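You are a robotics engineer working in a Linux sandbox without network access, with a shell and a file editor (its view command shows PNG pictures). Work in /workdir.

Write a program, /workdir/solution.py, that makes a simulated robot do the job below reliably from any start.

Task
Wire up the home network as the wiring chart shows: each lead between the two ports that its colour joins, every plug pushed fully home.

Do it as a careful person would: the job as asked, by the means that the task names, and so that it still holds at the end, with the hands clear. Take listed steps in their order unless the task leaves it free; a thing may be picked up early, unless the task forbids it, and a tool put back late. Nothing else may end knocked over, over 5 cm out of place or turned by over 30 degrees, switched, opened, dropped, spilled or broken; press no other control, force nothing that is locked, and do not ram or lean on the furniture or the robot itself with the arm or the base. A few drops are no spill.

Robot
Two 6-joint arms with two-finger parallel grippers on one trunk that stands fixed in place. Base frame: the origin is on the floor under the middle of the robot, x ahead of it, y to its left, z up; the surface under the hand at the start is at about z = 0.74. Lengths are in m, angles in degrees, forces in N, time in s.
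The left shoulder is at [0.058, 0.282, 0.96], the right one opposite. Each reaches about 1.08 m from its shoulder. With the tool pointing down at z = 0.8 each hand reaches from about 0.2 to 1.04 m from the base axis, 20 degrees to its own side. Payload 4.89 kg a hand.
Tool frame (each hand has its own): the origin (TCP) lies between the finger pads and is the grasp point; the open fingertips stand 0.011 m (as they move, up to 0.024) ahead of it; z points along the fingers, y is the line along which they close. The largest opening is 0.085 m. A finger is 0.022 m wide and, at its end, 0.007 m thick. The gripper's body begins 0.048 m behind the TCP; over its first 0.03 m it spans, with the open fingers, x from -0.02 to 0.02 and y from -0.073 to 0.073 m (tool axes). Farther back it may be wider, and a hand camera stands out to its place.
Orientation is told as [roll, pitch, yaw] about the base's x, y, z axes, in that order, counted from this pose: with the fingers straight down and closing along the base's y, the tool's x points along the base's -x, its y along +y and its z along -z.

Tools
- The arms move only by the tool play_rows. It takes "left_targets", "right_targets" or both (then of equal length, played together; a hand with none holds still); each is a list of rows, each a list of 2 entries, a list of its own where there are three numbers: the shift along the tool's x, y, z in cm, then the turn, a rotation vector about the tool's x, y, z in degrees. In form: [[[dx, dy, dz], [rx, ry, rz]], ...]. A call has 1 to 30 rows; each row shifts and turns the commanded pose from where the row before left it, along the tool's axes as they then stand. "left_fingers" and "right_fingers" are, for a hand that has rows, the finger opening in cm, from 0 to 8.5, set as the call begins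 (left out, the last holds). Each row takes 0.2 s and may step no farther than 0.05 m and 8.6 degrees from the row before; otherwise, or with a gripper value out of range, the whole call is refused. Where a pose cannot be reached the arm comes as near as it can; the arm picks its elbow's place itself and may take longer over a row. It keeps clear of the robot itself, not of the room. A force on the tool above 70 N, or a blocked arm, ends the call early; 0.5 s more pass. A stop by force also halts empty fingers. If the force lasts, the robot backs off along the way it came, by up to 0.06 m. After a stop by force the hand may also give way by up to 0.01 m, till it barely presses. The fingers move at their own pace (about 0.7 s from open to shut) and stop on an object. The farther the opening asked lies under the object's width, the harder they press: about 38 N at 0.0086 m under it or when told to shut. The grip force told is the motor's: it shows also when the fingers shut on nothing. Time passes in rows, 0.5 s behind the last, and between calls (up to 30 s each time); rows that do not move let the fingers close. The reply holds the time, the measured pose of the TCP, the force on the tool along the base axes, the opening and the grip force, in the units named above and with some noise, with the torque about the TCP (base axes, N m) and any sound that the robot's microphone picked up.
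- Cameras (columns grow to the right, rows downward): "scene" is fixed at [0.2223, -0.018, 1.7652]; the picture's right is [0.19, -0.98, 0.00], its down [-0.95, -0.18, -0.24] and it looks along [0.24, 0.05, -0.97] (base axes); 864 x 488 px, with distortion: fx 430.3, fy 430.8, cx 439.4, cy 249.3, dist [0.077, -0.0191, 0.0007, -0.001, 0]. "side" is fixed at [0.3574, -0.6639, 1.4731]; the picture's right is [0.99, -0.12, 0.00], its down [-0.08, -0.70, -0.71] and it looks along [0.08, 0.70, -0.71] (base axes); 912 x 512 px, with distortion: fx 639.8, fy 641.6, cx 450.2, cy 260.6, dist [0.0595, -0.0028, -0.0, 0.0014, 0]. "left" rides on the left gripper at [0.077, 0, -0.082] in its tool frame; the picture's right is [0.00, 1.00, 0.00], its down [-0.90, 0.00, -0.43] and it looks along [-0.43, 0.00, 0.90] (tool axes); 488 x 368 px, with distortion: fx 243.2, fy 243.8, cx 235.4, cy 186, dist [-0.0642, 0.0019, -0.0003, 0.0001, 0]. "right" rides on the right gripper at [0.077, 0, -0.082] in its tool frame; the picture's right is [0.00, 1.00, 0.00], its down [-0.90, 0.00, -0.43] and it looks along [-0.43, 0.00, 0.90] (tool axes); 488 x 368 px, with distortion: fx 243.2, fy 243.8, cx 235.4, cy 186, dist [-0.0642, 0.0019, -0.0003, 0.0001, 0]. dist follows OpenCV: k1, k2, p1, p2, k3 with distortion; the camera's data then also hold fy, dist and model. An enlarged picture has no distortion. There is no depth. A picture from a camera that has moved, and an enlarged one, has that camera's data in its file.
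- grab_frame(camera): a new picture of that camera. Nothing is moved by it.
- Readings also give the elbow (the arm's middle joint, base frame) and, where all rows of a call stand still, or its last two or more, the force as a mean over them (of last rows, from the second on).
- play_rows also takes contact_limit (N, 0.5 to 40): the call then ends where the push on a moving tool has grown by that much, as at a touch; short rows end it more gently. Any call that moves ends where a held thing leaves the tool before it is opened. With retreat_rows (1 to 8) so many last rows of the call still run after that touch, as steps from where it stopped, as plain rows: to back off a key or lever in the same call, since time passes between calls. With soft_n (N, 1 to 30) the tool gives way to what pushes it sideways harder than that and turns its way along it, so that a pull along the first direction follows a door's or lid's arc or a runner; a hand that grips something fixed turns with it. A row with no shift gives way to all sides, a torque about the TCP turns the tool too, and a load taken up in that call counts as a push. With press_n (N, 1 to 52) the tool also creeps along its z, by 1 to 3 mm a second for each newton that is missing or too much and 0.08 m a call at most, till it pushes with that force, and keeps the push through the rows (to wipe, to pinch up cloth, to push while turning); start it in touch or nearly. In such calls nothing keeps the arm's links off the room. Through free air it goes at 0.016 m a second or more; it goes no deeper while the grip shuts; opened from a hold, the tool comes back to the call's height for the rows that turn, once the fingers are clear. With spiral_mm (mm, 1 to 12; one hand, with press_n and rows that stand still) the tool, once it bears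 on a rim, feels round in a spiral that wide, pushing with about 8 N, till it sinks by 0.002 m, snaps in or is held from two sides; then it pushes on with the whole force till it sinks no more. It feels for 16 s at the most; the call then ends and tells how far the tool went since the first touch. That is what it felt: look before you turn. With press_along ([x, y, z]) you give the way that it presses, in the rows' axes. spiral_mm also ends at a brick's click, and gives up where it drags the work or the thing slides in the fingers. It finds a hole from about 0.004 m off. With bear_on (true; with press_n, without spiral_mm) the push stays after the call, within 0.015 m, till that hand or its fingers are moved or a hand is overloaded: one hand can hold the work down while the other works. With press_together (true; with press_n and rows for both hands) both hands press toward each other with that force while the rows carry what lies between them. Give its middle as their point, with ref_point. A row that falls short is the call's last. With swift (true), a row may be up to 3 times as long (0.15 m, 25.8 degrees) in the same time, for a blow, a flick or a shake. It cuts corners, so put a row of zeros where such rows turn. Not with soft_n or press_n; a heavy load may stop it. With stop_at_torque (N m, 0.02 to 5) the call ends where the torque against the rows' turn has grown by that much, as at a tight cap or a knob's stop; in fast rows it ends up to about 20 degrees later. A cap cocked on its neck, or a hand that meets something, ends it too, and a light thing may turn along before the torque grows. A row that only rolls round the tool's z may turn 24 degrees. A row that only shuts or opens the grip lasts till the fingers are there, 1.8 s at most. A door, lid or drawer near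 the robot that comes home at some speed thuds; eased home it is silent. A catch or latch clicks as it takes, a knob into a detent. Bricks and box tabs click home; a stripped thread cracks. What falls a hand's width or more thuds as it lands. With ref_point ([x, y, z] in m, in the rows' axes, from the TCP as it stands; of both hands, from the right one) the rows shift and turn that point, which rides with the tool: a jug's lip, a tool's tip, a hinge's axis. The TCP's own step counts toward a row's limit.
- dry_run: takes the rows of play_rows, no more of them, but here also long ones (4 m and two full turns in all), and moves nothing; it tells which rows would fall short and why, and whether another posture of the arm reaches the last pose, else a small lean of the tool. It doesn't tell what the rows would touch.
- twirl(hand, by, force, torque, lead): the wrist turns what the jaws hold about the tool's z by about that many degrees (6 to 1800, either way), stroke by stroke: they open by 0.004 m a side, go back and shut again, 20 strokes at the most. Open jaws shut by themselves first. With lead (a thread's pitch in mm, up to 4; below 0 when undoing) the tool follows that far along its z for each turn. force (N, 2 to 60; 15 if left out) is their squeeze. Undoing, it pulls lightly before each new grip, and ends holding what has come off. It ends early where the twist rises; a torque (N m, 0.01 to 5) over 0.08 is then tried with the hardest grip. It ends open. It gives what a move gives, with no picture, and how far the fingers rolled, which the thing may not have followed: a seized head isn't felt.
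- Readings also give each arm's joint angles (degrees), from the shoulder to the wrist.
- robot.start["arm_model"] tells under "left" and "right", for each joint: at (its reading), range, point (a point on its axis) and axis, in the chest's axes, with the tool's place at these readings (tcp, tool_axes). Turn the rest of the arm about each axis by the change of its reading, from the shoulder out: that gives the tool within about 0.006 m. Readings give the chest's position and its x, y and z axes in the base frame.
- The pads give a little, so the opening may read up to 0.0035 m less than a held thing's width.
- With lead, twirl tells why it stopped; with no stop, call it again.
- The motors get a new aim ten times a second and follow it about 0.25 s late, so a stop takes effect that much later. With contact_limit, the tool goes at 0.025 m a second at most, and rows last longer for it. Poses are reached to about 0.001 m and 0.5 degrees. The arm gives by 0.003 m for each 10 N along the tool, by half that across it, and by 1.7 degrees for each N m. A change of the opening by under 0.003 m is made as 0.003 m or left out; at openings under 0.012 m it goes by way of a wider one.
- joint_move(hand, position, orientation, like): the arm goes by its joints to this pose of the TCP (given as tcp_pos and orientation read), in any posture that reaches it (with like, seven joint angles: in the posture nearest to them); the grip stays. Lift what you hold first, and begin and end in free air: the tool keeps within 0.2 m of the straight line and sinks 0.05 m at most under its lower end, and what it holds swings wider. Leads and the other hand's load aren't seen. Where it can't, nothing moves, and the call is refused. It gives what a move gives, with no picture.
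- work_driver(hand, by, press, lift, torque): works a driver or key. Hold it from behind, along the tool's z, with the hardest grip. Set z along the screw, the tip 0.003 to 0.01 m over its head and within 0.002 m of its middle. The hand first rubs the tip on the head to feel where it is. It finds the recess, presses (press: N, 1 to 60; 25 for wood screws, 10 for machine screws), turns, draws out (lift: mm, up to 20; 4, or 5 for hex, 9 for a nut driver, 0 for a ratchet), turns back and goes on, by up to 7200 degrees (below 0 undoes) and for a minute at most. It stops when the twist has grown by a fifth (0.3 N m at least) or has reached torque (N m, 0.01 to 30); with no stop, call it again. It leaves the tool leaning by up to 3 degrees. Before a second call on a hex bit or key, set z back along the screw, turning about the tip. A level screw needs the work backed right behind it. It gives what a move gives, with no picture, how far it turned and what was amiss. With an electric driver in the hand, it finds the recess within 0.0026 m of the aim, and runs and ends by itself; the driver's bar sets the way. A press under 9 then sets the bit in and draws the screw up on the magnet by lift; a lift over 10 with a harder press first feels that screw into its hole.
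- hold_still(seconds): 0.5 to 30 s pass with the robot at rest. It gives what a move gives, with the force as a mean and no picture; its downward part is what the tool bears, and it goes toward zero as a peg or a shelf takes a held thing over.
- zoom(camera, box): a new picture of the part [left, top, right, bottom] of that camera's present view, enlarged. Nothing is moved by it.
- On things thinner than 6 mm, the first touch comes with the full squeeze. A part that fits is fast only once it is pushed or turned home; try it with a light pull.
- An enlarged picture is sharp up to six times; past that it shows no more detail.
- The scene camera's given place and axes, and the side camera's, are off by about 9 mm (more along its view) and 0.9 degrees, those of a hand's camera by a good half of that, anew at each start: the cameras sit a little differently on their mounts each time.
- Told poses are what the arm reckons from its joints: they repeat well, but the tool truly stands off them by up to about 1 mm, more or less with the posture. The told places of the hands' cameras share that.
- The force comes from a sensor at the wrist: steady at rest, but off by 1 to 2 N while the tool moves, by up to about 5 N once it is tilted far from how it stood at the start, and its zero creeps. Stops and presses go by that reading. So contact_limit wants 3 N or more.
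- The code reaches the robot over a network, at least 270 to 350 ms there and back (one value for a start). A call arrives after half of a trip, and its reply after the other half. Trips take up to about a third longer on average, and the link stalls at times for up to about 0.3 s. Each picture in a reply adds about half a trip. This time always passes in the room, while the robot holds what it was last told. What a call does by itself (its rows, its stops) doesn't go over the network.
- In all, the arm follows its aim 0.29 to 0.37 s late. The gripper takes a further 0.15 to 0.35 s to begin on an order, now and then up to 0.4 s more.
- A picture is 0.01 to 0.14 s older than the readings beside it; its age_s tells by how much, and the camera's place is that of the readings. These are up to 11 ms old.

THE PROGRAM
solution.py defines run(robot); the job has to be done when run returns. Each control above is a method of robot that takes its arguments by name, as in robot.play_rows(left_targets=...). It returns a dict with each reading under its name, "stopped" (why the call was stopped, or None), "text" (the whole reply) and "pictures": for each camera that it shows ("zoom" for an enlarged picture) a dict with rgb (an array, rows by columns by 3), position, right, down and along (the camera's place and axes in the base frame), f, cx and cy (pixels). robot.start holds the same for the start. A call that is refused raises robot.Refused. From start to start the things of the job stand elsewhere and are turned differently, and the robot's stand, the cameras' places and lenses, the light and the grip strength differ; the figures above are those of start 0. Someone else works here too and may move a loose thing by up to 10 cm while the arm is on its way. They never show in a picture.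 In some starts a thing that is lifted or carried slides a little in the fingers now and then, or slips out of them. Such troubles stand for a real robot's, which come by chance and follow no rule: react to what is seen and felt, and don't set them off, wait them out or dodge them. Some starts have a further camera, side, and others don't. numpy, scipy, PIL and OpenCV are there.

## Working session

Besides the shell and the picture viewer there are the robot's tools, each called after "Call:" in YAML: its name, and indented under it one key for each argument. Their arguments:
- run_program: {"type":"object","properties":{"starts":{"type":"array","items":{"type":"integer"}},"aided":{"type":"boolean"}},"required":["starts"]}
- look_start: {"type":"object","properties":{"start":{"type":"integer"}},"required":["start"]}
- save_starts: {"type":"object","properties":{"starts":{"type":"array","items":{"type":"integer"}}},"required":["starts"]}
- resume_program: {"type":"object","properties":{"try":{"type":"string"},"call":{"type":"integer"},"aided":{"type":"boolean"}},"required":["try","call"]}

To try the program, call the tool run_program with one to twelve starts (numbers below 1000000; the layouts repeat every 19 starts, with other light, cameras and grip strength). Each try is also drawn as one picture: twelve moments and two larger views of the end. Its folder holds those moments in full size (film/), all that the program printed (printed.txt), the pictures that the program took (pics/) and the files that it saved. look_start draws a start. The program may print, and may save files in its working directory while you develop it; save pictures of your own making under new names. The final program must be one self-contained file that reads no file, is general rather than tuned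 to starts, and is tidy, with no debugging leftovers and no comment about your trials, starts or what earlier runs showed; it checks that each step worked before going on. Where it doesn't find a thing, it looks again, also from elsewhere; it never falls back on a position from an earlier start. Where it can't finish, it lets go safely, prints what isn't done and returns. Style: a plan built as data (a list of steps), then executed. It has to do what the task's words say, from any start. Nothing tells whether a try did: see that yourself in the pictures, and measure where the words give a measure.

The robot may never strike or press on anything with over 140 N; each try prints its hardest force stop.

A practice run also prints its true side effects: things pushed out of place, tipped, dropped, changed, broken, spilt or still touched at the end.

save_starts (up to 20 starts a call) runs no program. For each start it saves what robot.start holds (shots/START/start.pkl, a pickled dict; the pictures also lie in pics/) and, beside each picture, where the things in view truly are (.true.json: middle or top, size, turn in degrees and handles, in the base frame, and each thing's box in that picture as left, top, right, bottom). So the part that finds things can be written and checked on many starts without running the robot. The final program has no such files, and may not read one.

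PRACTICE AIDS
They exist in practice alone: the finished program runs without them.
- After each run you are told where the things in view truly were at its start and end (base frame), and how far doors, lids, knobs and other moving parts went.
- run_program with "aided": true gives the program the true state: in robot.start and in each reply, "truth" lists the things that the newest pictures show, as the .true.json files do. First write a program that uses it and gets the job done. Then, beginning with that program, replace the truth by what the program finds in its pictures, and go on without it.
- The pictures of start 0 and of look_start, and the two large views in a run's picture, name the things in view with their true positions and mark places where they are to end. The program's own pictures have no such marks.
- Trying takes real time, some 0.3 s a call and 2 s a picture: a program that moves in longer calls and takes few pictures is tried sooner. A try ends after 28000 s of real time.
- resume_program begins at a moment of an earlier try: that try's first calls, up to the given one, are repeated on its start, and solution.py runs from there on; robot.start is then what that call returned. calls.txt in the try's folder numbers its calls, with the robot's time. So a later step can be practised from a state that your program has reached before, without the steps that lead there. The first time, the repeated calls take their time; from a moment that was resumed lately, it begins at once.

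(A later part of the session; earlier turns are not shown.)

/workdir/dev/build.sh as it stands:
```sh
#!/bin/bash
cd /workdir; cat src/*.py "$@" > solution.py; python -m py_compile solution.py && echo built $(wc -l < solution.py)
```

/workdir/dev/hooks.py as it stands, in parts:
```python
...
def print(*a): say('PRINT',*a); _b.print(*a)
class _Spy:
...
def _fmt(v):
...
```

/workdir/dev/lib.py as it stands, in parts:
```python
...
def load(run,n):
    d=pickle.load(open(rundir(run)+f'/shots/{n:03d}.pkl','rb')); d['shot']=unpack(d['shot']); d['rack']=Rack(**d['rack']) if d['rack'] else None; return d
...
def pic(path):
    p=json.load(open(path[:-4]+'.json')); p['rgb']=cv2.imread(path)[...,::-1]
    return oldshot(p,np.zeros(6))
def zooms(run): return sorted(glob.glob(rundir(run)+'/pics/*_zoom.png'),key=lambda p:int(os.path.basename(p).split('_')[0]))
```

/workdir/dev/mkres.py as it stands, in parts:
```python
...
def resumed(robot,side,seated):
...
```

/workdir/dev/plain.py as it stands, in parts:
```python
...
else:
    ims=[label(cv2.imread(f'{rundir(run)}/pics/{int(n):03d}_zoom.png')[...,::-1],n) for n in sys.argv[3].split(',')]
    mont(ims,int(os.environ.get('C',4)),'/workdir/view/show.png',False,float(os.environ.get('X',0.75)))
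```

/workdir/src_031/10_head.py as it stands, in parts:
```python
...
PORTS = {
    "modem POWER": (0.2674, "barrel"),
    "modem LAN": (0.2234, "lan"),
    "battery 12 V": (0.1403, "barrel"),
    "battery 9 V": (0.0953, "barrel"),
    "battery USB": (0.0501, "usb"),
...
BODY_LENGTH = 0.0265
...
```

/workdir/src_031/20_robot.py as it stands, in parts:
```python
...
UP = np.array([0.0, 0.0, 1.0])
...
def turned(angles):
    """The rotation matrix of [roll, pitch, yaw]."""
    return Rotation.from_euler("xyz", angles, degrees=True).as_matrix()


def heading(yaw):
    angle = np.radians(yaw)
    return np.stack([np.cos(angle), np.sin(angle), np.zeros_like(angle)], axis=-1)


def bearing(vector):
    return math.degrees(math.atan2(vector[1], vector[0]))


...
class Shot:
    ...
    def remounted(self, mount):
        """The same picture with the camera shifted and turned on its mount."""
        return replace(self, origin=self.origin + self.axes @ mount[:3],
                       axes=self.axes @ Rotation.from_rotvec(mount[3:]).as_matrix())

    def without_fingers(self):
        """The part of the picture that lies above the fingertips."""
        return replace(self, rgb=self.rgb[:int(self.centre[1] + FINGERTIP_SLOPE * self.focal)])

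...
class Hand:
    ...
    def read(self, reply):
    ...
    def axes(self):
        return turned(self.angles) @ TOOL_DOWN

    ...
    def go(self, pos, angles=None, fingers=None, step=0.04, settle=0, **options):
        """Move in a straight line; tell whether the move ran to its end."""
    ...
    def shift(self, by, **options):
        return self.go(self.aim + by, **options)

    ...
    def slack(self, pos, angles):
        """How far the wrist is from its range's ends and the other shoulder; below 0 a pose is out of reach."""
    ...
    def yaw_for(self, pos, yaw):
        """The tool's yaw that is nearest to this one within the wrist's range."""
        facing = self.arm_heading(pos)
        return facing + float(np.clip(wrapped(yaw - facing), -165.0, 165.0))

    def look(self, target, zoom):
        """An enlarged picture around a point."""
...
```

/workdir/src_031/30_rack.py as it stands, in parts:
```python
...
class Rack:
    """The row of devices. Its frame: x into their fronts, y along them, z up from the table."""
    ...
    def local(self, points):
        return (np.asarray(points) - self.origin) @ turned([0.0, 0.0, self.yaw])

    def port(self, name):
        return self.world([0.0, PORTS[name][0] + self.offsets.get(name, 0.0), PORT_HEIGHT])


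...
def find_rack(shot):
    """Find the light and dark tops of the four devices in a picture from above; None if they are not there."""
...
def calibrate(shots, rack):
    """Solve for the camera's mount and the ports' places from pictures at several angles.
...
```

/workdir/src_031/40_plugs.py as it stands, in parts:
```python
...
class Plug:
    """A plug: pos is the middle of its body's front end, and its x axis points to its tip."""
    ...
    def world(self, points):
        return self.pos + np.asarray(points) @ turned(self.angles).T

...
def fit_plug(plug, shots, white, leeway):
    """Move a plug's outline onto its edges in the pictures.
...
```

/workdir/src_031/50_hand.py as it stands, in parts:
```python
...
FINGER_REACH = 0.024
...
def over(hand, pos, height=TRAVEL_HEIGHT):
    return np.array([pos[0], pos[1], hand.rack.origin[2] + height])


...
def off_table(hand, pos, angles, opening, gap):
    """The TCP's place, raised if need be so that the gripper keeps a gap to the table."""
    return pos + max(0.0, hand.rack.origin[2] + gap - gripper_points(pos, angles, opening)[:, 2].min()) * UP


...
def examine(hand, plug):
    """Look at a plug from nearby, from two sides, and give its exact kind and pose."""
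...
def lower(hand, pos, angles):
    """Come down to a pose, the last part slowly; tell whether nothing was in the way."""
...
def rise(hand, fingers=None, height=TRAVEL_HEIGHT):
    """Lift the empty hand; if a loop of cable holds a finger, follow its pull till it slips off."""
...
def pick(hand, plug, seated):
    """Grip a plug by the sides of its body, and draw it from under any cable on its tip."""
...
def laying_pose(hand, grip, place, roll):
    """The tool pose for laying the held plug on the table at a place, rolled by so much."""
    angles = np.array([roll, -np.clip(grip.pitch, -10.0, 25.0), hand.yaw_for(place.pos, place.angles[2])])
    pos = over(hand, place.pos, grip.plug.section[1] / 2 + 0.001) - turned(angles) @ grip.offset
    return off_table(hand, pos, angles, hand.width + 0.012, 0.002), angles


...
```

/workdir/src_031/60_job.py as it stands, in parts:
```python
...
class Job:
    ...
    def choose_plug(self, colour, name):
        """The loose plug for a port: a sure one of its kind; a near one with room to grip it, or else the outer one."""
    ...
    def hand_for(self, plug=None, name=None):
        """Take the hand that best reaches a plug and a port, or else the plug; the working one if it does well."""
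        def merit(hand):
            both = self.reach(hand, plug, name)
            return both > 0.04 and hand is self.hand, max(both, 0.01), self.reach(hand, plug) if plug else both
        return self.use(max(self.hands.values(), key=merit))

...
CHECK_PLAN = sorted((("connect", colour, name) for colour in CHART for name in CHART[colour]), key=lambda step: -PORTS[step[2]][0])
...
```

View /workdir/view/s66.png

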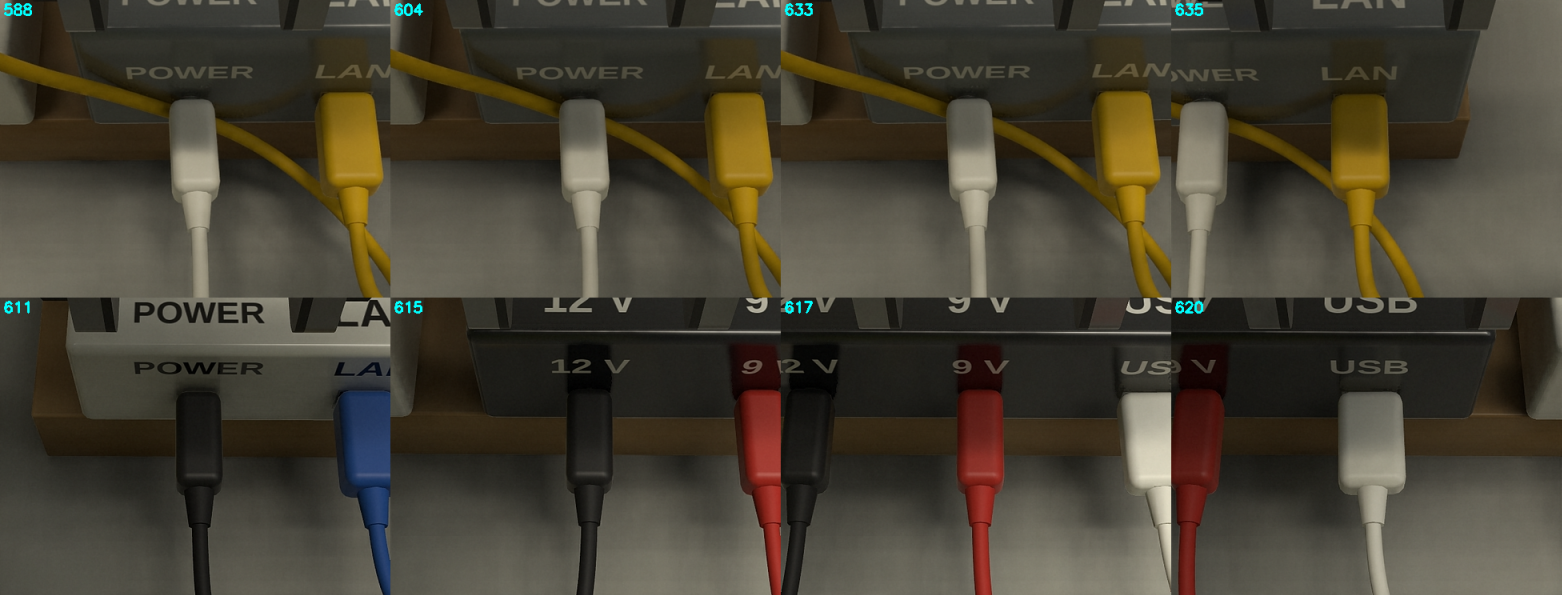

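```bash
cd /workdir; ls runs/031_start77/pics/*.png | xargs -n1 basename | sed 's/_zoom.png//' | sort -n | tail -14 | tr '\n' ' '; echo; L=$(ls runs/031_start77/pics/*.png | xargs -n1 basename | sed 's/_zoom.png//' | sort -n | tail -10 | paste -sd,); C=5 X=0.62 python dev/plain.py 031/77 z $L; cp view/show.png view/s77.png; C=3 X=1.0 python dev/plain.py 031/66 z 574,604,624; cp view/show.png view/s66.png; cat dev/mkres.py; cat dev/lib.py
```

```text
1361 1365 1372 1385 1393 1395 1397 1399 1401 1403 1405 1407 1414 1416 
# python dev/mkres.py 022/45  -> dev/state_022_45.py with the calibration of that run; prints the call before each survey
exec(open('/workdir/dev/lib.py').read())
run=sys.argv[1]; Z=zooms(run); num=lambda p:int(os.path.basename(p).split('_')[0])
calls=[l.split() for l in open(rundir(run)+'/calls.txt')]; zc=[int(c[0]) for c in calls if c[-1]=='zoom']
assert len(zc)==len(Z),(len(zc),len(Z))
st=pickle.load(open('/workdir/shots/45/start.pkl','rb'))
rack=Rack(np.array([float(sys.argv[2]),float(sys.argv[3]),0.74]),0.0); S={}
for side,k in (('right',2),('left',11)):
    mount,r,n=calibrate([pic(p) for p in Z[k:k+8]],rack); w=np.median(pic(Z[k+8]).rgb.reshape(-1,3),axis=0); w/=w.mean()
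    lens=json.load(open(rundir(run)+f'/pics/000_{side}.json'))
    S[side]=dict(mount=mount.tolist(),origin=r.origin.tolist(),yaw=r.yaw,offsets={k:float(v) for k,v in r.offsets.items()},white=w.tolist(),lens={k:lens[k] for k in ('f','cx','cy','dist')},point=[list(map(float,st['arm_model'][side]['point'][0]))])
    print(side,r.origin,n)
open(f"/workdir/dev/state_{run.replace('/','_')}.py",'w').write('\nSTATE='+repr(S)+'''
def resumed(robot,side,seated):
    class P:
        start={**robot.start,'arm_model':{s:{'point':STATE[s]['point']} for s in STATE},'chest position':[0,0,0.96],
               'pictures':{s:{**STATE[s]['lens'],'rgb':np.zeros((368,488,3))} for s in STATE}}
        def __getattr__(s,k): return getattr(robot,k)
    job=Job(P())
    for s,h in job.hands.items():
        d=STATE[s]; h.mount=np.array(d['mount']); h.white=np.array(d['white']); h.rack=Rack(np.array(d['origin']),d['yaw'],d['offsets'])
    job.hand=max(job.hands.values(),key=lambda h:h.pos[0]); job.seated=set(seated); job.pushed_at=set(seated)
    return job
''')
meta=[json.load(open(p[:-4]+'.json')) for p in Z]
print([(num(Z[i]),zc[i]-1,'L' if meta[i]['position'][1]>rack.origin[1] else 'R') for i in range(2,len(Z)-3) if all(np.allclose(meta[i]['position'],meta[i+k]['position'],atol=0.002) for k in range(4)) and not np.allclose(meta[i]['position'],meta[i-1]['position'],atol=0.002)])
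import glob,pickle,json,time,sys,os
sys.path.insert(0,"/workdir")
for _f in sorted(glob.glob('/workdir/src/*.py')): exec(compile(open(_f).read(),_f,'exec'))
from dev.mont import mont
np.set_printoptions(precision=4,suppress=True,linewidth=170)
def unpack(d): return Shot(**{**d,'rgb':d['rgb'].astype('f4')})
def oldshot(p,mount):
    ax=Rotation.from_matrix(np.array([p['right'],p['down'],p['along']]).T).as_matrix()
    return Shot(p['rgb'].astype('f4'),np.array(p['position']),ax,p['f'],np.array([p['cx'],p['cy']])).remounted(mount)
def draw(shot,plug,col=(0,255,0),im=None):
    im=shot.rgb.astype('u1').copy() if im is None else im
    for u,v in shot.project(plug.world(outline(plug,shot)[0])): cv2.circle(im,(int(round(u*8)),int(round(v*8))),6,col,-1,cv2.LINE_AA,3)
    t=solids(plug.kind)[2]
    cv2.polylines(im,[(cv2.convexHull(shot.project(plug.world(t)).astype('f4'))*8).astype(int)],True,(255,0,255),1,cv2.LINE_AA,3)
    return im
def load(run,n):
    d=pickle.load(open(rundir(run)+f'/shots/{n:03d}.pkl','rb')); d['shot']=unpack(d['shot']); d['rack']=Rack(**d['rack']) if d['rack'] else None; return d
def fits(run):
    out=[]; f=open(rundir(run)+'/fits.pkl','rb')
    while True:
        try: n,a,b=pickle.load(f); out.append((n,Plug(**a),Plug(**b)))
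        except EOFError: return out
def label(im,t,flip=True):
    im=np.ascontiguousarray(im[::-1,::-1] if flip else im).astype('u1'); cv2.putText(im,str(t),(4,18),0,0.6,(0,255,255),2); return im
def survey_im(run,n,cell=0.0015):
    ds=[load(run,k) for k in range(n-3,n+1)]; r=ds[0]['rack']
    g=r.world(plane_grid(np.array([0.06,0.42,0.007]),np.array([-cell,0,0]),np.array([0,-cell,0]),(int(0.44/cell),int(0.84/cell))))
    return label(mosaic([d['shot'] for d in ds],g)[0],f'{run}:{n}',False)
def rundir(run):
    return glob.glob(f"/workdir/runs/{run.replace('/','_start')}"+('' if '/' in run else '*'))[0]
def cases(runs,by):
    """(run,n,first guess,last fit) of every logged picture taken by that function"""
    for run in runs:
        F=fits(run); ns=sorted({n for n,_,_ in F})
        for n in ns:
            d=load(run,n)
            if d['by']==by:
                f=[(a,b) for k,a,b in F if k==n]
                yield run,n,d,f
def terr(p,truth):
    c=[d for d in truth if d['name'].startswith(p.colour)]
    if not c: return np.full(5,np.nan)
    ahead={'lan':0.0115,'barrel':0.0133,'usb':0.0135}[p.kind]
    m=p.world([-ahead,0,0]); d=min(c,key=lambda d:np.linalg.norm(np.array(d['centre'])-m))
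    e=(m-np.array(d['centre']))@turned([0,0,p.angles[2]])*1000
    return np.r_[e,p.angles[1]-(90-d['tilt']),wrapped(p.angles[2]-d['yaw']-90)]
def pic(path):
    p=json.load(open(path[:-4]+'.json')); p['rgb']=cv2.imread(path)[...,::-1]
    return oldshot(p,np.zeros(6))
def zooms(run): return sorted(glob.glob(rundir(run)+'/pics/*_zoom.png'),key=lambda p:int(os.path.basename(p).split('_')[0]))
```

View /workdir/view/s66.png

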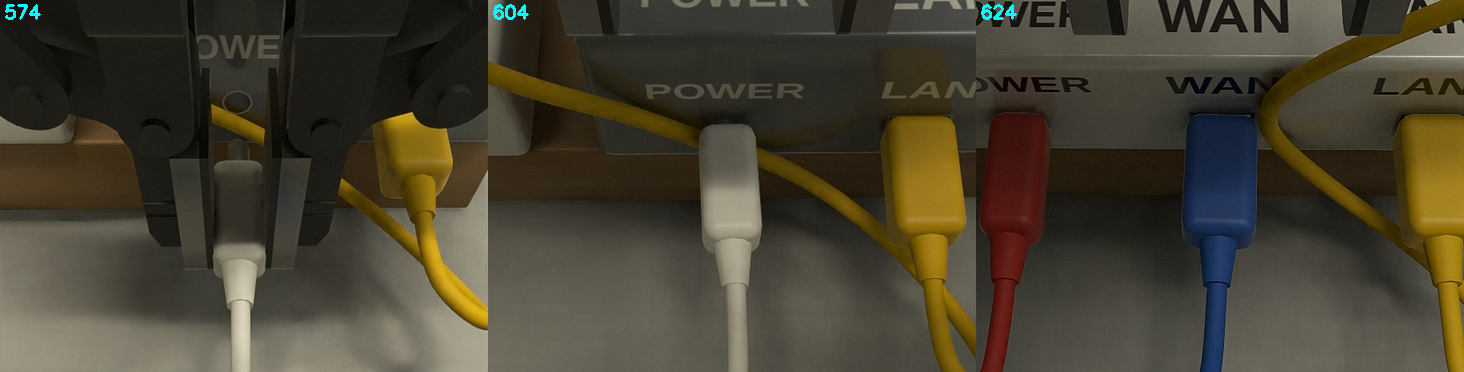

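View /workdir/view/s77.png

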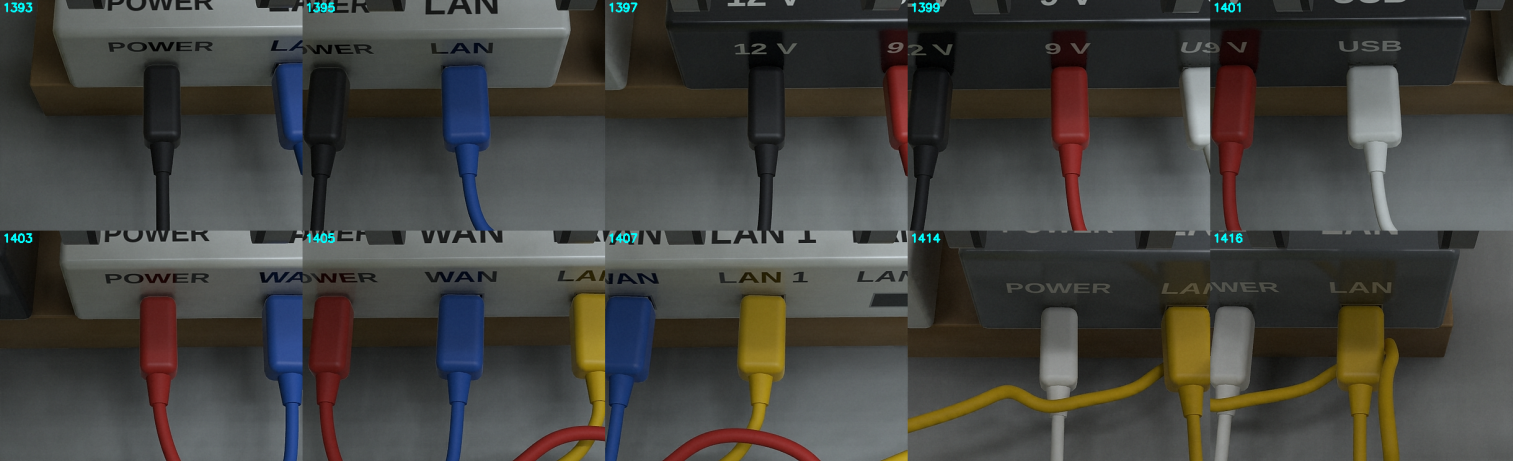

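```bash
cd /workdir; cat > dev/gaps.py <<'EOF'
# python dev/gaps.py RUN : re-measure the last ten check pictures of each start of a hook-less run
exec(open('/workdir/dev/lib.py').read())
import itertools
for d in sorted(glob.glob(f'/workdir/runs/{sys.argv[1]}_start*')):
    run=os.path.basename(d).replace('_start','/'); Z=zooms(run); num=lambda p:int(os.path.basename(p).split('_')[0])
    racks=[find_rack(pic(p).without_fingers()) for p in Z[:2]]
    if None in racks: print(run,'no rack'); continue
    rack=Rack((racks[0].origin+racks[1].origin)/2,(racks[0].yaw+racks[1].yaw)/2); cal={}
    for side,k in (('right',2),('left',11)):
        mount,r,n=calibrate([pic(p) for p in Z[k:k+8]],rack); w=np.median(pic(Z[k+8]).rgb.reshape(-1,3),axis=0); w/=w.mean()
        cal[side]=(mount,r,w); rack=r
    pickle.dump({s:(m,vars(r),w) for s,(m,r,w) in cal.items()},open(d+'/cal.pkl','wb'))
    out=[]
    for p,(_,colour,name) in zip(Z[-10:],CHECK_PLAN):
        side=json.load(open(p[:-4]+'.json')).get('camera'); fs=[]
        for s,(mount,r,w) in cal.items():
            home=Plug(colour,PORTS[name][1],r.port(name)-0.001*heading(r.yaw),np.array([0.,0.,r.yaw]))
            f=fit_plug(home,[pic(p).remounted(mount)],w,[0.004,0.001,0.0002,1.0,1.5,2.0]); fs.append((s,f,r))
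        s,f,r=min(fs,key=lambda t:(t[0]!=side,abs(t[2].local(t[1].middle)[1]-PORTS[name][0]-t[2].offsets[name])-0.002*t[1].score))
        out.append(f"{s[0]}{-1000*r.local(f.pos)[0]:+.2f}/{f.score:.1f}")
    print(run,' '.join(out),flush=True)
EOF
cat runs/031_start66/pics/604_zoom.json; echo; time python dev/gaps.py 031; grep -ho "plug_in_port.* gap .*" runs/0{16,17,21}_start*/out.txt 2>/dev/null | awk '{print $NF}' | sort -n | uniq -c | tr '\n' ';'
```

```text
{"position": [0.5165, -0.2689, 0.9659], "right": [0.001, 1.0, -0.0017], "down": [0.9053, -0.0002, 0.4247], "along": [0.4247, -0.0019, -0.9053], "f": 965.6, "cx": 249.6, "cy": 206.2, "age_s": 0.031}
031/112 l+0.38/0.7 l-0.38/0.8 l-1.58/0.7 l-0.21/0.9 l-0.41/0.9 l-0.06/1.0 l-0.19/0.8 l-0.34/0.9 l-0.37/1.0 l-0.13/0.8
031/61 l-0.27/0.7 l-1.13/1.0 l-1.71/0.7 l-0.32/0.9 l-0.44/0.9 l-0.15/1.0 l-0.30/0.8 l-0.52/0.9 l-0.09/1.0 r-0.30/0.9
031/62 l+0.21/0.7 l-0.22/1.0 l-2.25/0.7 l-0.14/0.9 l-0.13/0.9 l+0.05/1.0 l-0.82/0.9 l-0.56/0.9 l-0.22/1.0 r+0.33/0.8
031/63 l-0.12/0.7 l-0.49/1.0 l-1.18/0.6 l-0.47/0.9 l-0.68/0.9 l-0.17/1.0 l-0.78/0.9 l-0.73/0.9 r-0.55/1.0 r-0.49/0.8
031/64 l-0.38/0.7 l-0.76/1.0 l-1.55/0.8 l-0.76/0.9 l-0.59/0.9 l-0.68/1.0 l-0.75/0.8 l-0.94/0.9 l-0.35/1.0 r-2.22/0.7
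031/65 l+0.22/0.8 l+0.23/0.9 l-1.89/0.9 l-0.19/0.9 l+0.05/0.9 l-0.03/1.0 l-0.08/0.8 l-0.77/0.9 l-0.87/1.0 l-0.41/0.8
031/66 l-0.01/0.8 l-0.21/0.9 l-2.48/0.8 l-0.35/0.9 l-0.33/0.9 l-0.39/1.0 l+0.06/0.8 l-1.16/0.7 r+0.84/0.7 r-2.30/0.6
031/67 r-3.30/1.0 l-0.74/1.0 r-5.59/0.9 l-0.37/0.8 l-0.49/0.9 r-3.41/1.0 r-3.98/0.9 l-0.85/0.9 l-0.64/1.0 l+2.82/0.9
031/69 l-0.02/0.7 l-0.70/0.8 l-2.06/0.7 l-0.39/0.9 l-0.37/0.9 l-0.49/1.0 l-0.45/0.8 l-0.73/0.9 l-0.56/1.0 l-0.94/0.8
031/72 l-0.36/0.7 l-0.78/0.8 l-2.11/0.8 l-0.63/0.9 l-0.36/0.9 l-0.38/1.0 l-0.36/0.8 l-0.37/0.9 r-0.72/1.0 r-0.44/0.8
031/77 l+0.17/0.7 l-0.51/0.8 l-1.85/0.7 l-0.27/0.9 l-0.68/0.9 l-0.19/1.0 l-0.16/0.7 l-0.59/0.9 r-0.06/0.9 r+0.05/0.8
031/78 l+0.24/0.7 l-0.56/1.0 l-2.06/0.7 l+0.37/0.9 l-0.54/0.9 l-0.45/1.0 l-0.70/0.9 r-0.54/0.9 r-0.99/1.0 r-1.65/0.9
      1 -2.8;      2 -2.7;      4 -2.6;      3 -2.5;      5 -2.4;      5 -2.3;      7 -2.2;      3 -2.1;     10 -2.0;      8 -1.9;      7 -1.8;     12 -1.7;     13 -1.6;      5 -1.5;      8 -1.4;      8 -1.3;      6 -1.2;     15 -1.1;     17 -1.0;     36 -0.9;     46 -0.8;     52 -0.7;     67 -0.6;     80 -0.5;     58 -0.4;     62 -0.3;     54 -0.2;     37 -0.1;     21 -0.0;     14 0.0;     16 0.1;     11 0.2;      8 0.3;      5 0.4;      1 0.5;      2 0.6;      1 0.7;
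real	1m57.566s
user	1m54.935s
sys	0m4.787s
```

```bash
cd /workdir; python dev/plain.py 031/77 l | head -70
```

```text
0 69 []
1 70 []
2 71 []
3 72 []
4 75 []
5 76 []
6 77 []
7 78 []
8 81 [87, 89]
9 101 [107, 109, 114, 121, 137]
10 141 [151, 153]
11 166 [171, 173, 178]
12 193 [198, 200, 205]
13 219 [225, 227, 229]
14 241 [246, 249]
15 260 [265, 267, 272]
16 286 [291, 293, 298]
17 312 [317, 319, 321]
18 333 [338, 340, 345]
19 360 [365, 367, 371]
20 385 []
21 386 []
22 387 []
23 388 []
24 390 [400, 402]
25 413 [418, 420, 423]
26 435 [440, 442, 445]
27 457 [462, 464]
28 467 [472, 474]
29 478 [483, 485]
30 492 [497, 499]
31 503 [508, 510]
32 513 [518, 520]
33 531 [536, 538]
34 541 [546, 548, 550]
35 563 [568, 570, 572]
36 584 [589, 591, 596]
37 600 [605, 607, 613]
38 617 [622, 624]
39 627 [632, 634]
40 637 [642, 645, 650]
41 654 [659, 661, 666]
42 677 [682, 684]
43 687 [692, 694]
44 697 [702, 704, 707]
45 719 [724, 726, 728]
46 739 [744, 746]
47 750 [755, 757, 759]
48 770 [775, 777, 781, 786, 800]
49 803 []
50 804 []
51 805 []
52 806 []
53 808 [813, 815]
54 822 [827, 829]
55 840 [845, 847, 852, 857, 871]
56 874 [879, 881, 886, 891, 905]
57 908 []
58 909 []
59 910 []
60 911 []
61 913 [918, 920, 924, 930, 943]
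62 946 [955, 957, 961, 966, 980]
63 983 []
64 984 []
65 985 []
66 986 []
67 988 [993, 995, 997]
68 1008 [1013, 1015]
69 1026 [1031, 1033, 1035]
```

```bash
cd /workdir; C=4 CELL=0.002 python dev/plain.py 031/77 s 8 12; cp view/show.png view/a.png;  C=4 CELL=0.002 python dev/plain.py 031/77 s 24 16 1; cp view/show.png view/b.png
```

```text
(no output)
```

View /workdir/view/a.png

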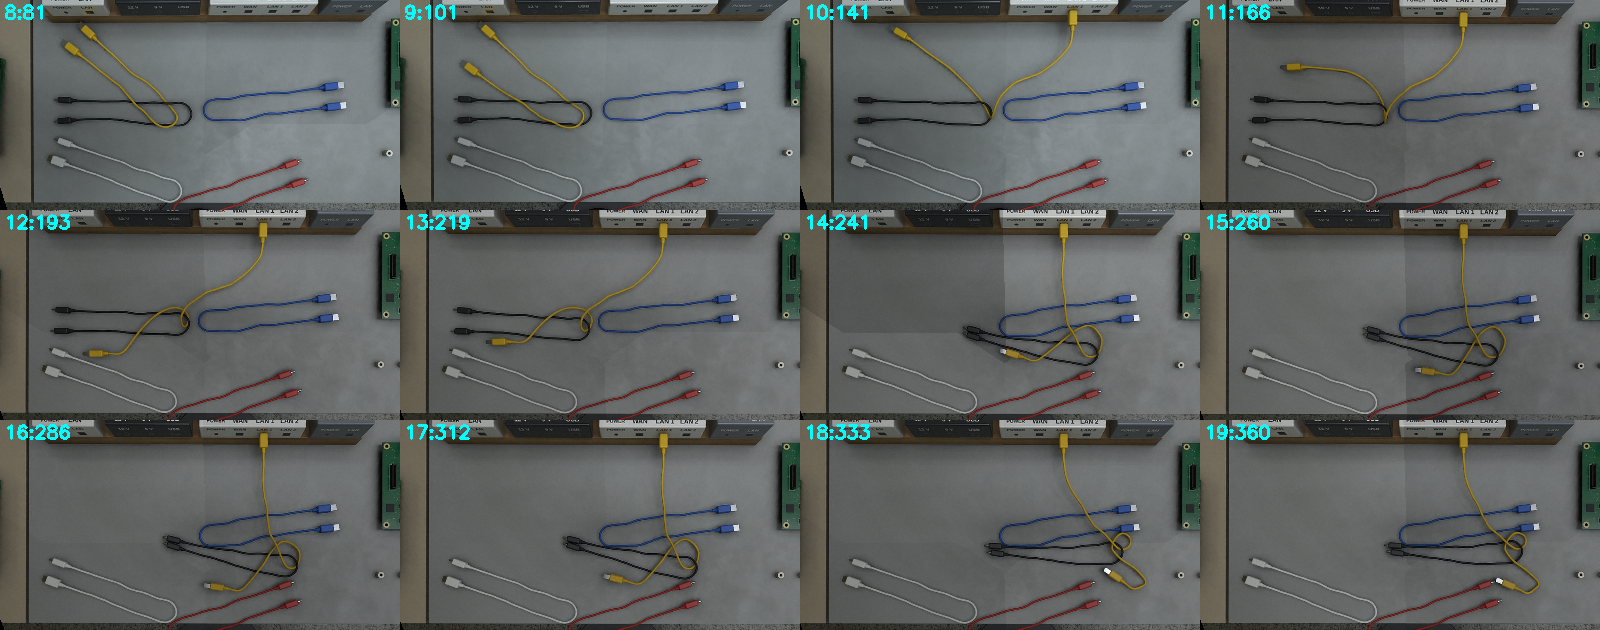

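View /workdir/view/b.png

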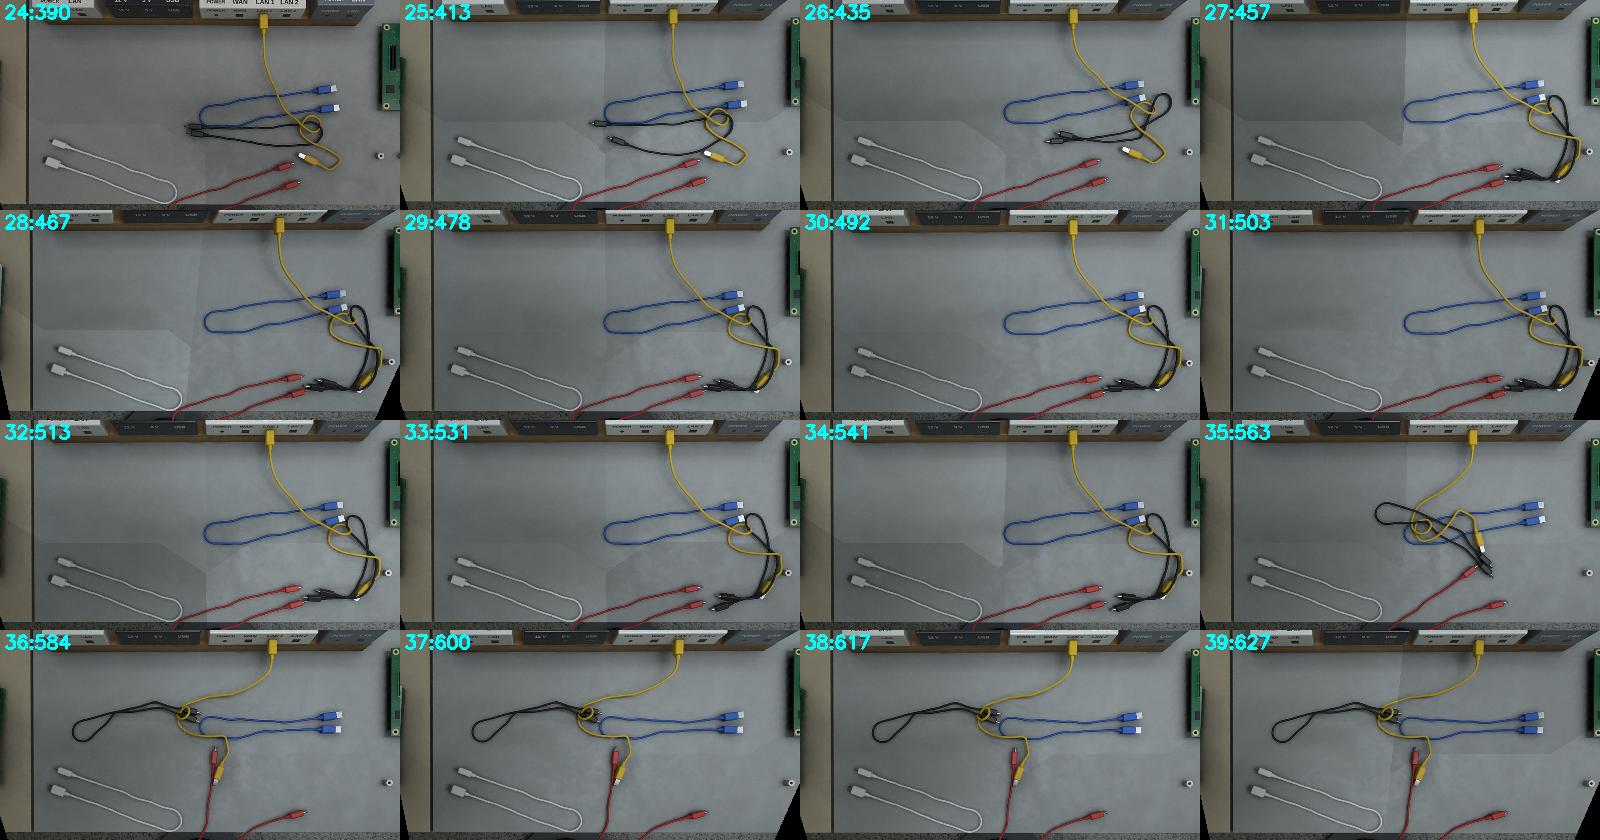

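```bash
cd /workdir; C=5 X=0.62 python dev/plain.py 031/77 z 153,173,178,200,205,227,249,267,272,293,298,340,345,367,371; python - <<'EOF'
exec(open('/workdir/dev/lib.py').read())
cal=pickle.load(open('/workdir/runs/031_start77/cal.pkl','rb'))
for n in (153,171,173,178,198,200,205,227,249,267,272,293,298,319,340,345,367,371):
    s=pic(f'/workdir/runs/031_start77/pics/{n:03d}_zoom.png'); print(n,s.origin,round(bearing(-s.axes[:,0])-90))
EOF
grep -n "" runs/031_start77/calls.txt | sed -n 150,185p | cut -d: -f2- | tr '\n' ';'; grep -h "put_down" runs/0{11,12,14,16,17,21}_start*/out.txt | head -20
```

```text
153 [0.5977 0.1583 0.9434] -120
171 [0.5102 0.1518 0.9674] -90
173 [0.5702 0.1515 0.9476] -90
178 [0.5726 0.1504 0.8489] -88
198 [0.4813 0.1459 0.967 ] -90
200 [0.4207 0.1449 0.9476] -90
205 [0.4188 0.1441 0.8479] -90
227 [0.4461 0.1395 0.9462] -90
249 [ 0.3956 -0.08    0.948 ] -110
267 [ 0.3766 -0.1156  0.9462] -100
272 [ 0.3748 -0.113   0.8472] -99
293 [ 0.3613 -0.0931  0.9467] -100
298 [ 0.3614 -0.0921  0.8474] -99
319 [ 0.3785 -0.093   0.9459] -100
340 [ 0.348  -0.2733  0.9466] -130
345 [ 0.3539 -0.2755  0.8477] -124
367 [ 0.3525 -0.2714  0.9463] -110
371 [ 0.3474 -0.2672  0.847 ] -114
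150 347.0 s play_rows;151 348.8 s play_rows;152 351.0 s play_rows;153 355.7 s play_rows;154 358.3 s play_rows;155 366.3 s play_rows;156 369.1 s play_rows;157 369.4 s zoom;158 369.9 s zoom;159 370.3 s zoom;160 370.8 s zoom;161 375.4 s play_rows;162 375.7 s zoom;163 377.5 s play_rows;164 377.8 s zoom;165 380.4 s play_rows;166 385.2 s play_rows;167 387.0 s play_rows;168 387.3 s zoom;169 389.9 s play_rows;170 395.0 s play_rows;171 397.4 s play_rows;172 401.4 s play_rows;173 404.0 s play_rows;174 405.5 s play_rows;175 407.3 s play_rows;176 409.5 s play_rows;177 414.2 s play_rows;178 416.6 s play_rows;179 424.5 s play_rows;180 428.3 s play_rows;181 428.6 s zoom;182 429.1 s zoom;183 429.5 s zoom;184 430.0 s zoom;185 434.6 s play_rows;[  882 c437 p161] put_down right [ 0.5823 -0.2113  0.7471] -0.0286 -> None 
[  372 c177 p60] put_down left [0.5426 0.3287 0.7464] -0.0647 -> None 
[  664 c306 p95] put_down right [ 0.632  -0.2114  0.7464] 0.0294 -> None 
[ 1073 c529 p180] put_down right [ 0.4466 -0.0196  0.7464] 55.0000 -> None 
[  487 c240 p105] put_down left [0.4874 0.2102 0.7464] 0.0000 -> None 
[  564 c279 p114] put_down left <grip [ 15.17   0.   -22.92] p7.5 roll0> [0.4873 0.2602 0.7464] 0.0000 SETBACK the lead is caught
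[ 1679 c864 p389] put_down right <grip [ 15.05  -0.   -21.98] p-0.5 roll0> [ 0.5183 -0.2594  0.7474] 0.0000 SETBACK the lead is caught
[ 2745 c1381 p619] put_down left <grip [ 14.04  -0.   -24.54] p27.9 roll0> [ 0.4377 -0.0098  0.7464] 0.0000 SETBACK the lead is caught
[ 2795 c1405 p626] put_down left <grip [ 15.09   0.   -25.93] p21.3 roll0> [ 0.4877 -0.0198  0.7464] 0.0000 SETBACK the plug slipped out
[  429 c209 p73] put_down right <grip [ 13.87   0.   -24.11] p-0.3 roll0> [ 0.4978 -0.061   0.7465] 0.0000 SETBACK the lead is caught
[  706 c317 p102] put_down left [ 0.5189 -0.1987  0.7469] 0.0000 -> None 
[  592 c253 p84] put_down left 55.0000 -> None 
[ 1053 c453 p157] put_down right <grip [ 15.24  -0.   -19.94] p-0.2 roll90> <yellow lan [493.8 241.1 746.9] [ 0.   0.  -0.1] s0.88> 55.0000 SETBACK the lead is caught
[  152 c75 p32] put_down left 0.0000 -> None 
[  231 c106 p43] put_down left 0.0000 -> None 
[  358 c158 p61] put_down left 0.0000 -> None 
[  439 c189 p72] put_down left 0.0000 -> None 
[  569 c241 p90] put_down left 0.0000 -> None 
[  656 c272 p101] put_down left 0.0000 -> None 
[ 1014 c429 p152] put_down left <grip [ 17.53  -0.   -21.96] p-1.4 roll0> <yellow lan [535.7 214.2 746.6] [ 0.   0.  58.7] s0.97> 0.0000 SETBACK the plug slipped out
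```

View /workdir/view/show.png

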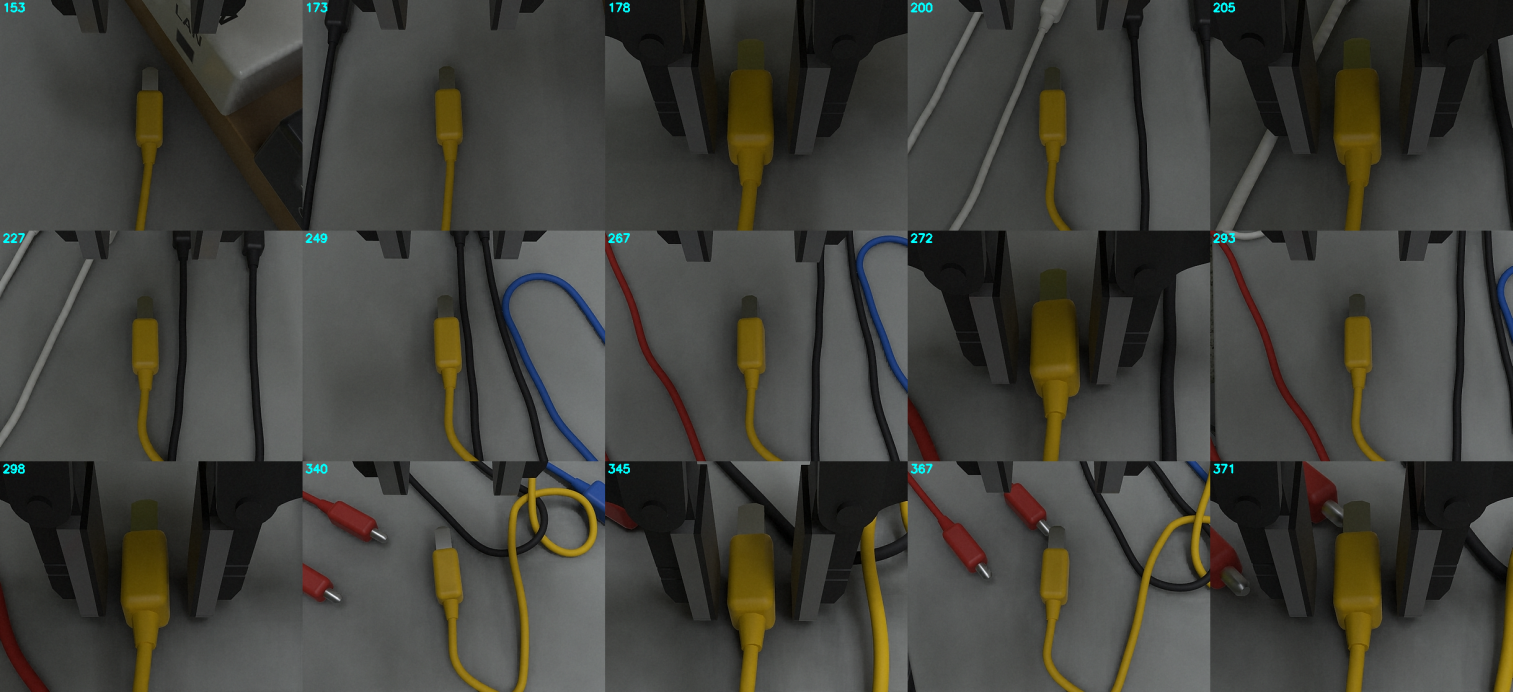

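```bash
cd /workdir; python dev/mkres.py 031/77 0.658 0.009 | cut -c1-600; python dev/mkres.py 031/66 0.608 -0.041 | cut -c1-900
cat > dev/exp3.py <<'EOF'

def see(job,colour,name):
    p=job.choose_plug(colour,name); job.hand_for(p)
    try: p=examine(job.hand,p)
    except Setback: p=examine(job.hand,job.choose_plug(colour,name))
    print('SEE',_fmt(p)); return p
def body_roll(job,plug,roll):
    hand=job.hand
    grip=pick(hand,plug,job.seated)
    pos,angles=laying_pose(hand,grip,plug,roll)
    print('slack',round(hand.slack(pos,angles),3),'wrist',hand.rack.local(pos+0.24*turned(angles)[:,2]))
    hand.shift(0.008*UP,step=0.004)
    hand.go(pos+0.008*UP,angles,step=0.004,contact_limit=12.0)
    lower(hand,pos,angles)
    hand.look(plug.middle,2.0)
    hand.grip(hand.width+0.012)
    hand.look(plug.middle,2.0)
    rise(hand); hand.go(hand.aim,angles*UP)
def boot_roll(job,plug,sign,first=25.0,last=60.0):
    hand=job.hand; yaw=hand.yaw_for(plug.middle,plug.angles[2])
    boot=plug.world([-BODY_LENGTH-0.013,0,0])
    def pose(roll,opening,gap):
        angles=np.array([roll,0.0,yaw]); axis=turned(angles)[:,2]
        pos=boot+(FINGER_REACH-0.006)*axis
        return pos+(off_table(hand,pos,angles,opening,gap)-pos)[2]/axis[2]*axis,angles
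    pos,angles=pose(-sign*first,0.012,0.0003)
    hand.go(over(hand,pos),angles,fingers=0.012,settle=1)
    lower(hand,pos,angles)
    hand.look(boot,2.8)
    w=hand.grip(0.0); depth=FINGER_REACH-(hand.pos-boot)@turned(angles)[:,2]
    print('boot width',w,'depth',round(1000*depth,1),'z',hand.pos[2]-pos[2])
    hand.look(boot,2.8)
    reach=(hand.pos-boot)@turned(angles)[:,2]
    for roll in np.linspace(-sign*first,sign*last,4):
        angles=np.array([roll,0.0,yaw]); pos=off_table(hand,boot+reach*turned(angles)[:,2],angles,w+0.007,0.001)
        hand.go(pos+0.005*UP,angles,step=0.004,contact_limit=12.0)
    lower(hand,pos,angles)
    print('boot height',round(1000*((hand.pos-reach*turned(angles)[:,2])[2]-0.74),1),hand.angles,hand.width)
    hand.look(boot,2.8)
    hand.grip(w+0.007)
    hand.look(boot,2.8)
    hand.shift(0.015*turned(angles)[:,2],step=0.003)
    rise(hand); hand.go(hand.aim,angles*UP)
def away(job,plug):
    return 1.0 if (turned([55.0,0,plug.angles[2]])[:,2]@heading(job.hand.rack.yaw))<0 else -1.0
EOF
cat > dev/exp3a.py <<'EOF'

def run(robot):
    job=resumed(_Spy(robot),'left',['router LAN 1'])
    p=see(job,'yellow','drive LAN')
    body_roll(job,p,55.0*away(job,p))
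    p=see(job,'yellow','drive LAN')
    if p.on_side:
        boot_roll(job,p,away(job,p))
        p=see(job,'yellow','drive LAN')
EOF
dev/build.sh dev/hooks.py dev/state_031_77.py dev/exp3.py dev/exp3a.py
```

```text
right [0.658  0.0103 0.7403] 45
left [0.6572 0.0112 0.7396] 43
[(69, 52, 'L'), (101, 78, 'L'), (141, 111, 'L'), (166, 132, 'R'), (193, 156, 'R'), (219, 180, 'R'), (241, 200, 'R'), (260, 217, 'R'), (286, 241, 'R'), (312, 265, 'R'), (333, 285, 'R'), (360, 310, 'R'), (385, 334, 'R'), (413, 360, 'L'), (435, 381, 'L'), (457, 402, 'L'), (467, 412, 'L'), (478, 422, 'R'), (492, 436, 'L'), (503, 446, 'L'), (513, 456, 'R'), (531, 473, 'R'), (541, 483, 'L'), (563, 504, 'L'), (584, 524, 'L'), (600, 540, 'L'), (617, 556, 'L'), (627, 566, 'L'), (637, 576, 'R'), (654, 592, 'L'), (677, 614, 'L'), (687, 624, 'R'), (697, 634, 'L'), (719, 655, 'L'), (739, 675, 'L'), (750, 6
right [ 0.6077 -0.0403  0.7393] 45
left [ 0.6059 -0.0413  0.739 ] 44
[(69, 52, 'L'), (123, 95, 'L'), (148, 116, 'R'), (186, 149, 'R'), (232, 191, 'L'), (268, 224, 'L'), (295, 249, 'L'), (330, 282, 'L'), (348, 299, 'L'), (370, 320, 'L'), (391, 340, 'L'), (428, 375, 'L'), (469, 414, 'L'), (503, 447, 'L'), (519, 462, 'L'), (553, 495, 'L')]
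built 1729
```

Call:
resume_program:
  try: "031_start77"
  call: 156

```text
start 77: the program ran to its end; ended at 485 s after 61 calls; force stops 0; side effects: none; picture: runs/032_start77/film.png
truly, at the start (base frame, m): black lead middle [0.48, 0.158, 0.743]; black plug middle [0.463, 0.298, 0.746], turned 4.0 degrees; black plug middle [0.504, 0.297, 0.746], turned -2.0 degrees; red lead middle [0.312, -0.026, 0.742]; red plug middle [0.339, -0.165, 0.746], turned -161.0 degrees; red plug middle [0.377, -0.151, 0.746], turned -161.0 degrees; white lead middle [0.353, 0.173, 0.742]; white plug middle [0.382, 0.311, 0.745], turned -20.0 degrees; white plug middle [0.419, 0.298, 0.746], turned -20.0 degrees; blue lead middle [0.494, -0.091, 0.742]; blue plug middle [0.49, -0.235, 0.746], turned -173.0 degrees; blue plug middle [0.529, -0.23, 0.746], turned -173.0 degrees; yellow lead middle [0.53, 0.161, 0.744]; yellow plug middle [0.606, 0.284, 0.746], turned -37.0 degrees; yellow plug middle [0.639, 0.251, 0.746], turned -43.0 degrees; main board middle [0.573, -0.425, 0.769], turned -90.0 degrees
truly, at the end (base frame, m): black lead middle [0.48, 0.153, 0.743]; black plug middle [0.463, 0.294, 0.746], turned 2.0 degrees; black plug middle [0.504, 0.291, 0.746], turned -2.0 degrees; red lead middle [0.312, -0.026, 0.742]; red plug middle [0.339, -0.165, 0.746], turned -161.0 degrees; red plug middle [0.377, -0.151, 0.746], turned -161.0 degrees; white lead middle [0.353, 0.173, 0.742]; white plug middle [0.382, 0.311, 0.745], turned -20.0 degrees; white plug middle [0.419, 0.298, 0.746], turned -20.0 degrees; blue lead middle [0.494, -0.091, 0.742]; blue plug middle [0.49, -0.235, 0.746], turned -173.0 degrees; blue plug middle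 [0.529, -0.23, 0.746], turned -173.0 degrees; yellow lead middle [0.516, 0.045, 0.759]; yellow plug middle [0.646, -0.101, 0.786], turned -91.0 degrees; yellow plug middle [0.454, 0.237, 0.748], turned -11.0 degrees; folded red t-shirt middle [0.494, 0.511, 0.792], turned -90.0 degrees
SEE <yellow lan [418.4 222.6 747.8] [87.4 -0.  90.4] s0.87>
slack 0.009 wrist [-0.4507  0.2095  0.1695]
SEE <yellow lan [448.9 234.  747.8] [86.7 -0.  79.3] s0.87>
boot width 0.0076 depth 2.7 z -0.0003633330088040898
boot height 18.0 [-59.8  -0.2  79.5] 0.0076
SEE <yellow lan [454.9 235.4 747.8] [81.  -0.  85.3] s0.82>
```

```bash
cd /workdir; cat dev/byname.py; python dev/byname.py body_roll,boot_roll 032/77
```

```text
exec(open('/workdir/dev/lib.py').read())
ims=[]
for run in sys.argv[2:]:
  for n in range(1,200):
    try: d=load(run,n)
    except FileNotFoundError: break
    if d['by'] in sys.argv[1].split(','): ims.append(label(np.clip(d['shot'].rgb*1.3,0,255),f"{run}:{n} {d['angles'][0]:.0f}"))
mont(ims,int(os.environ.get('C',5)),'/workdir/view/show.png',False,float(os.environ.get('X',0.68)))
```

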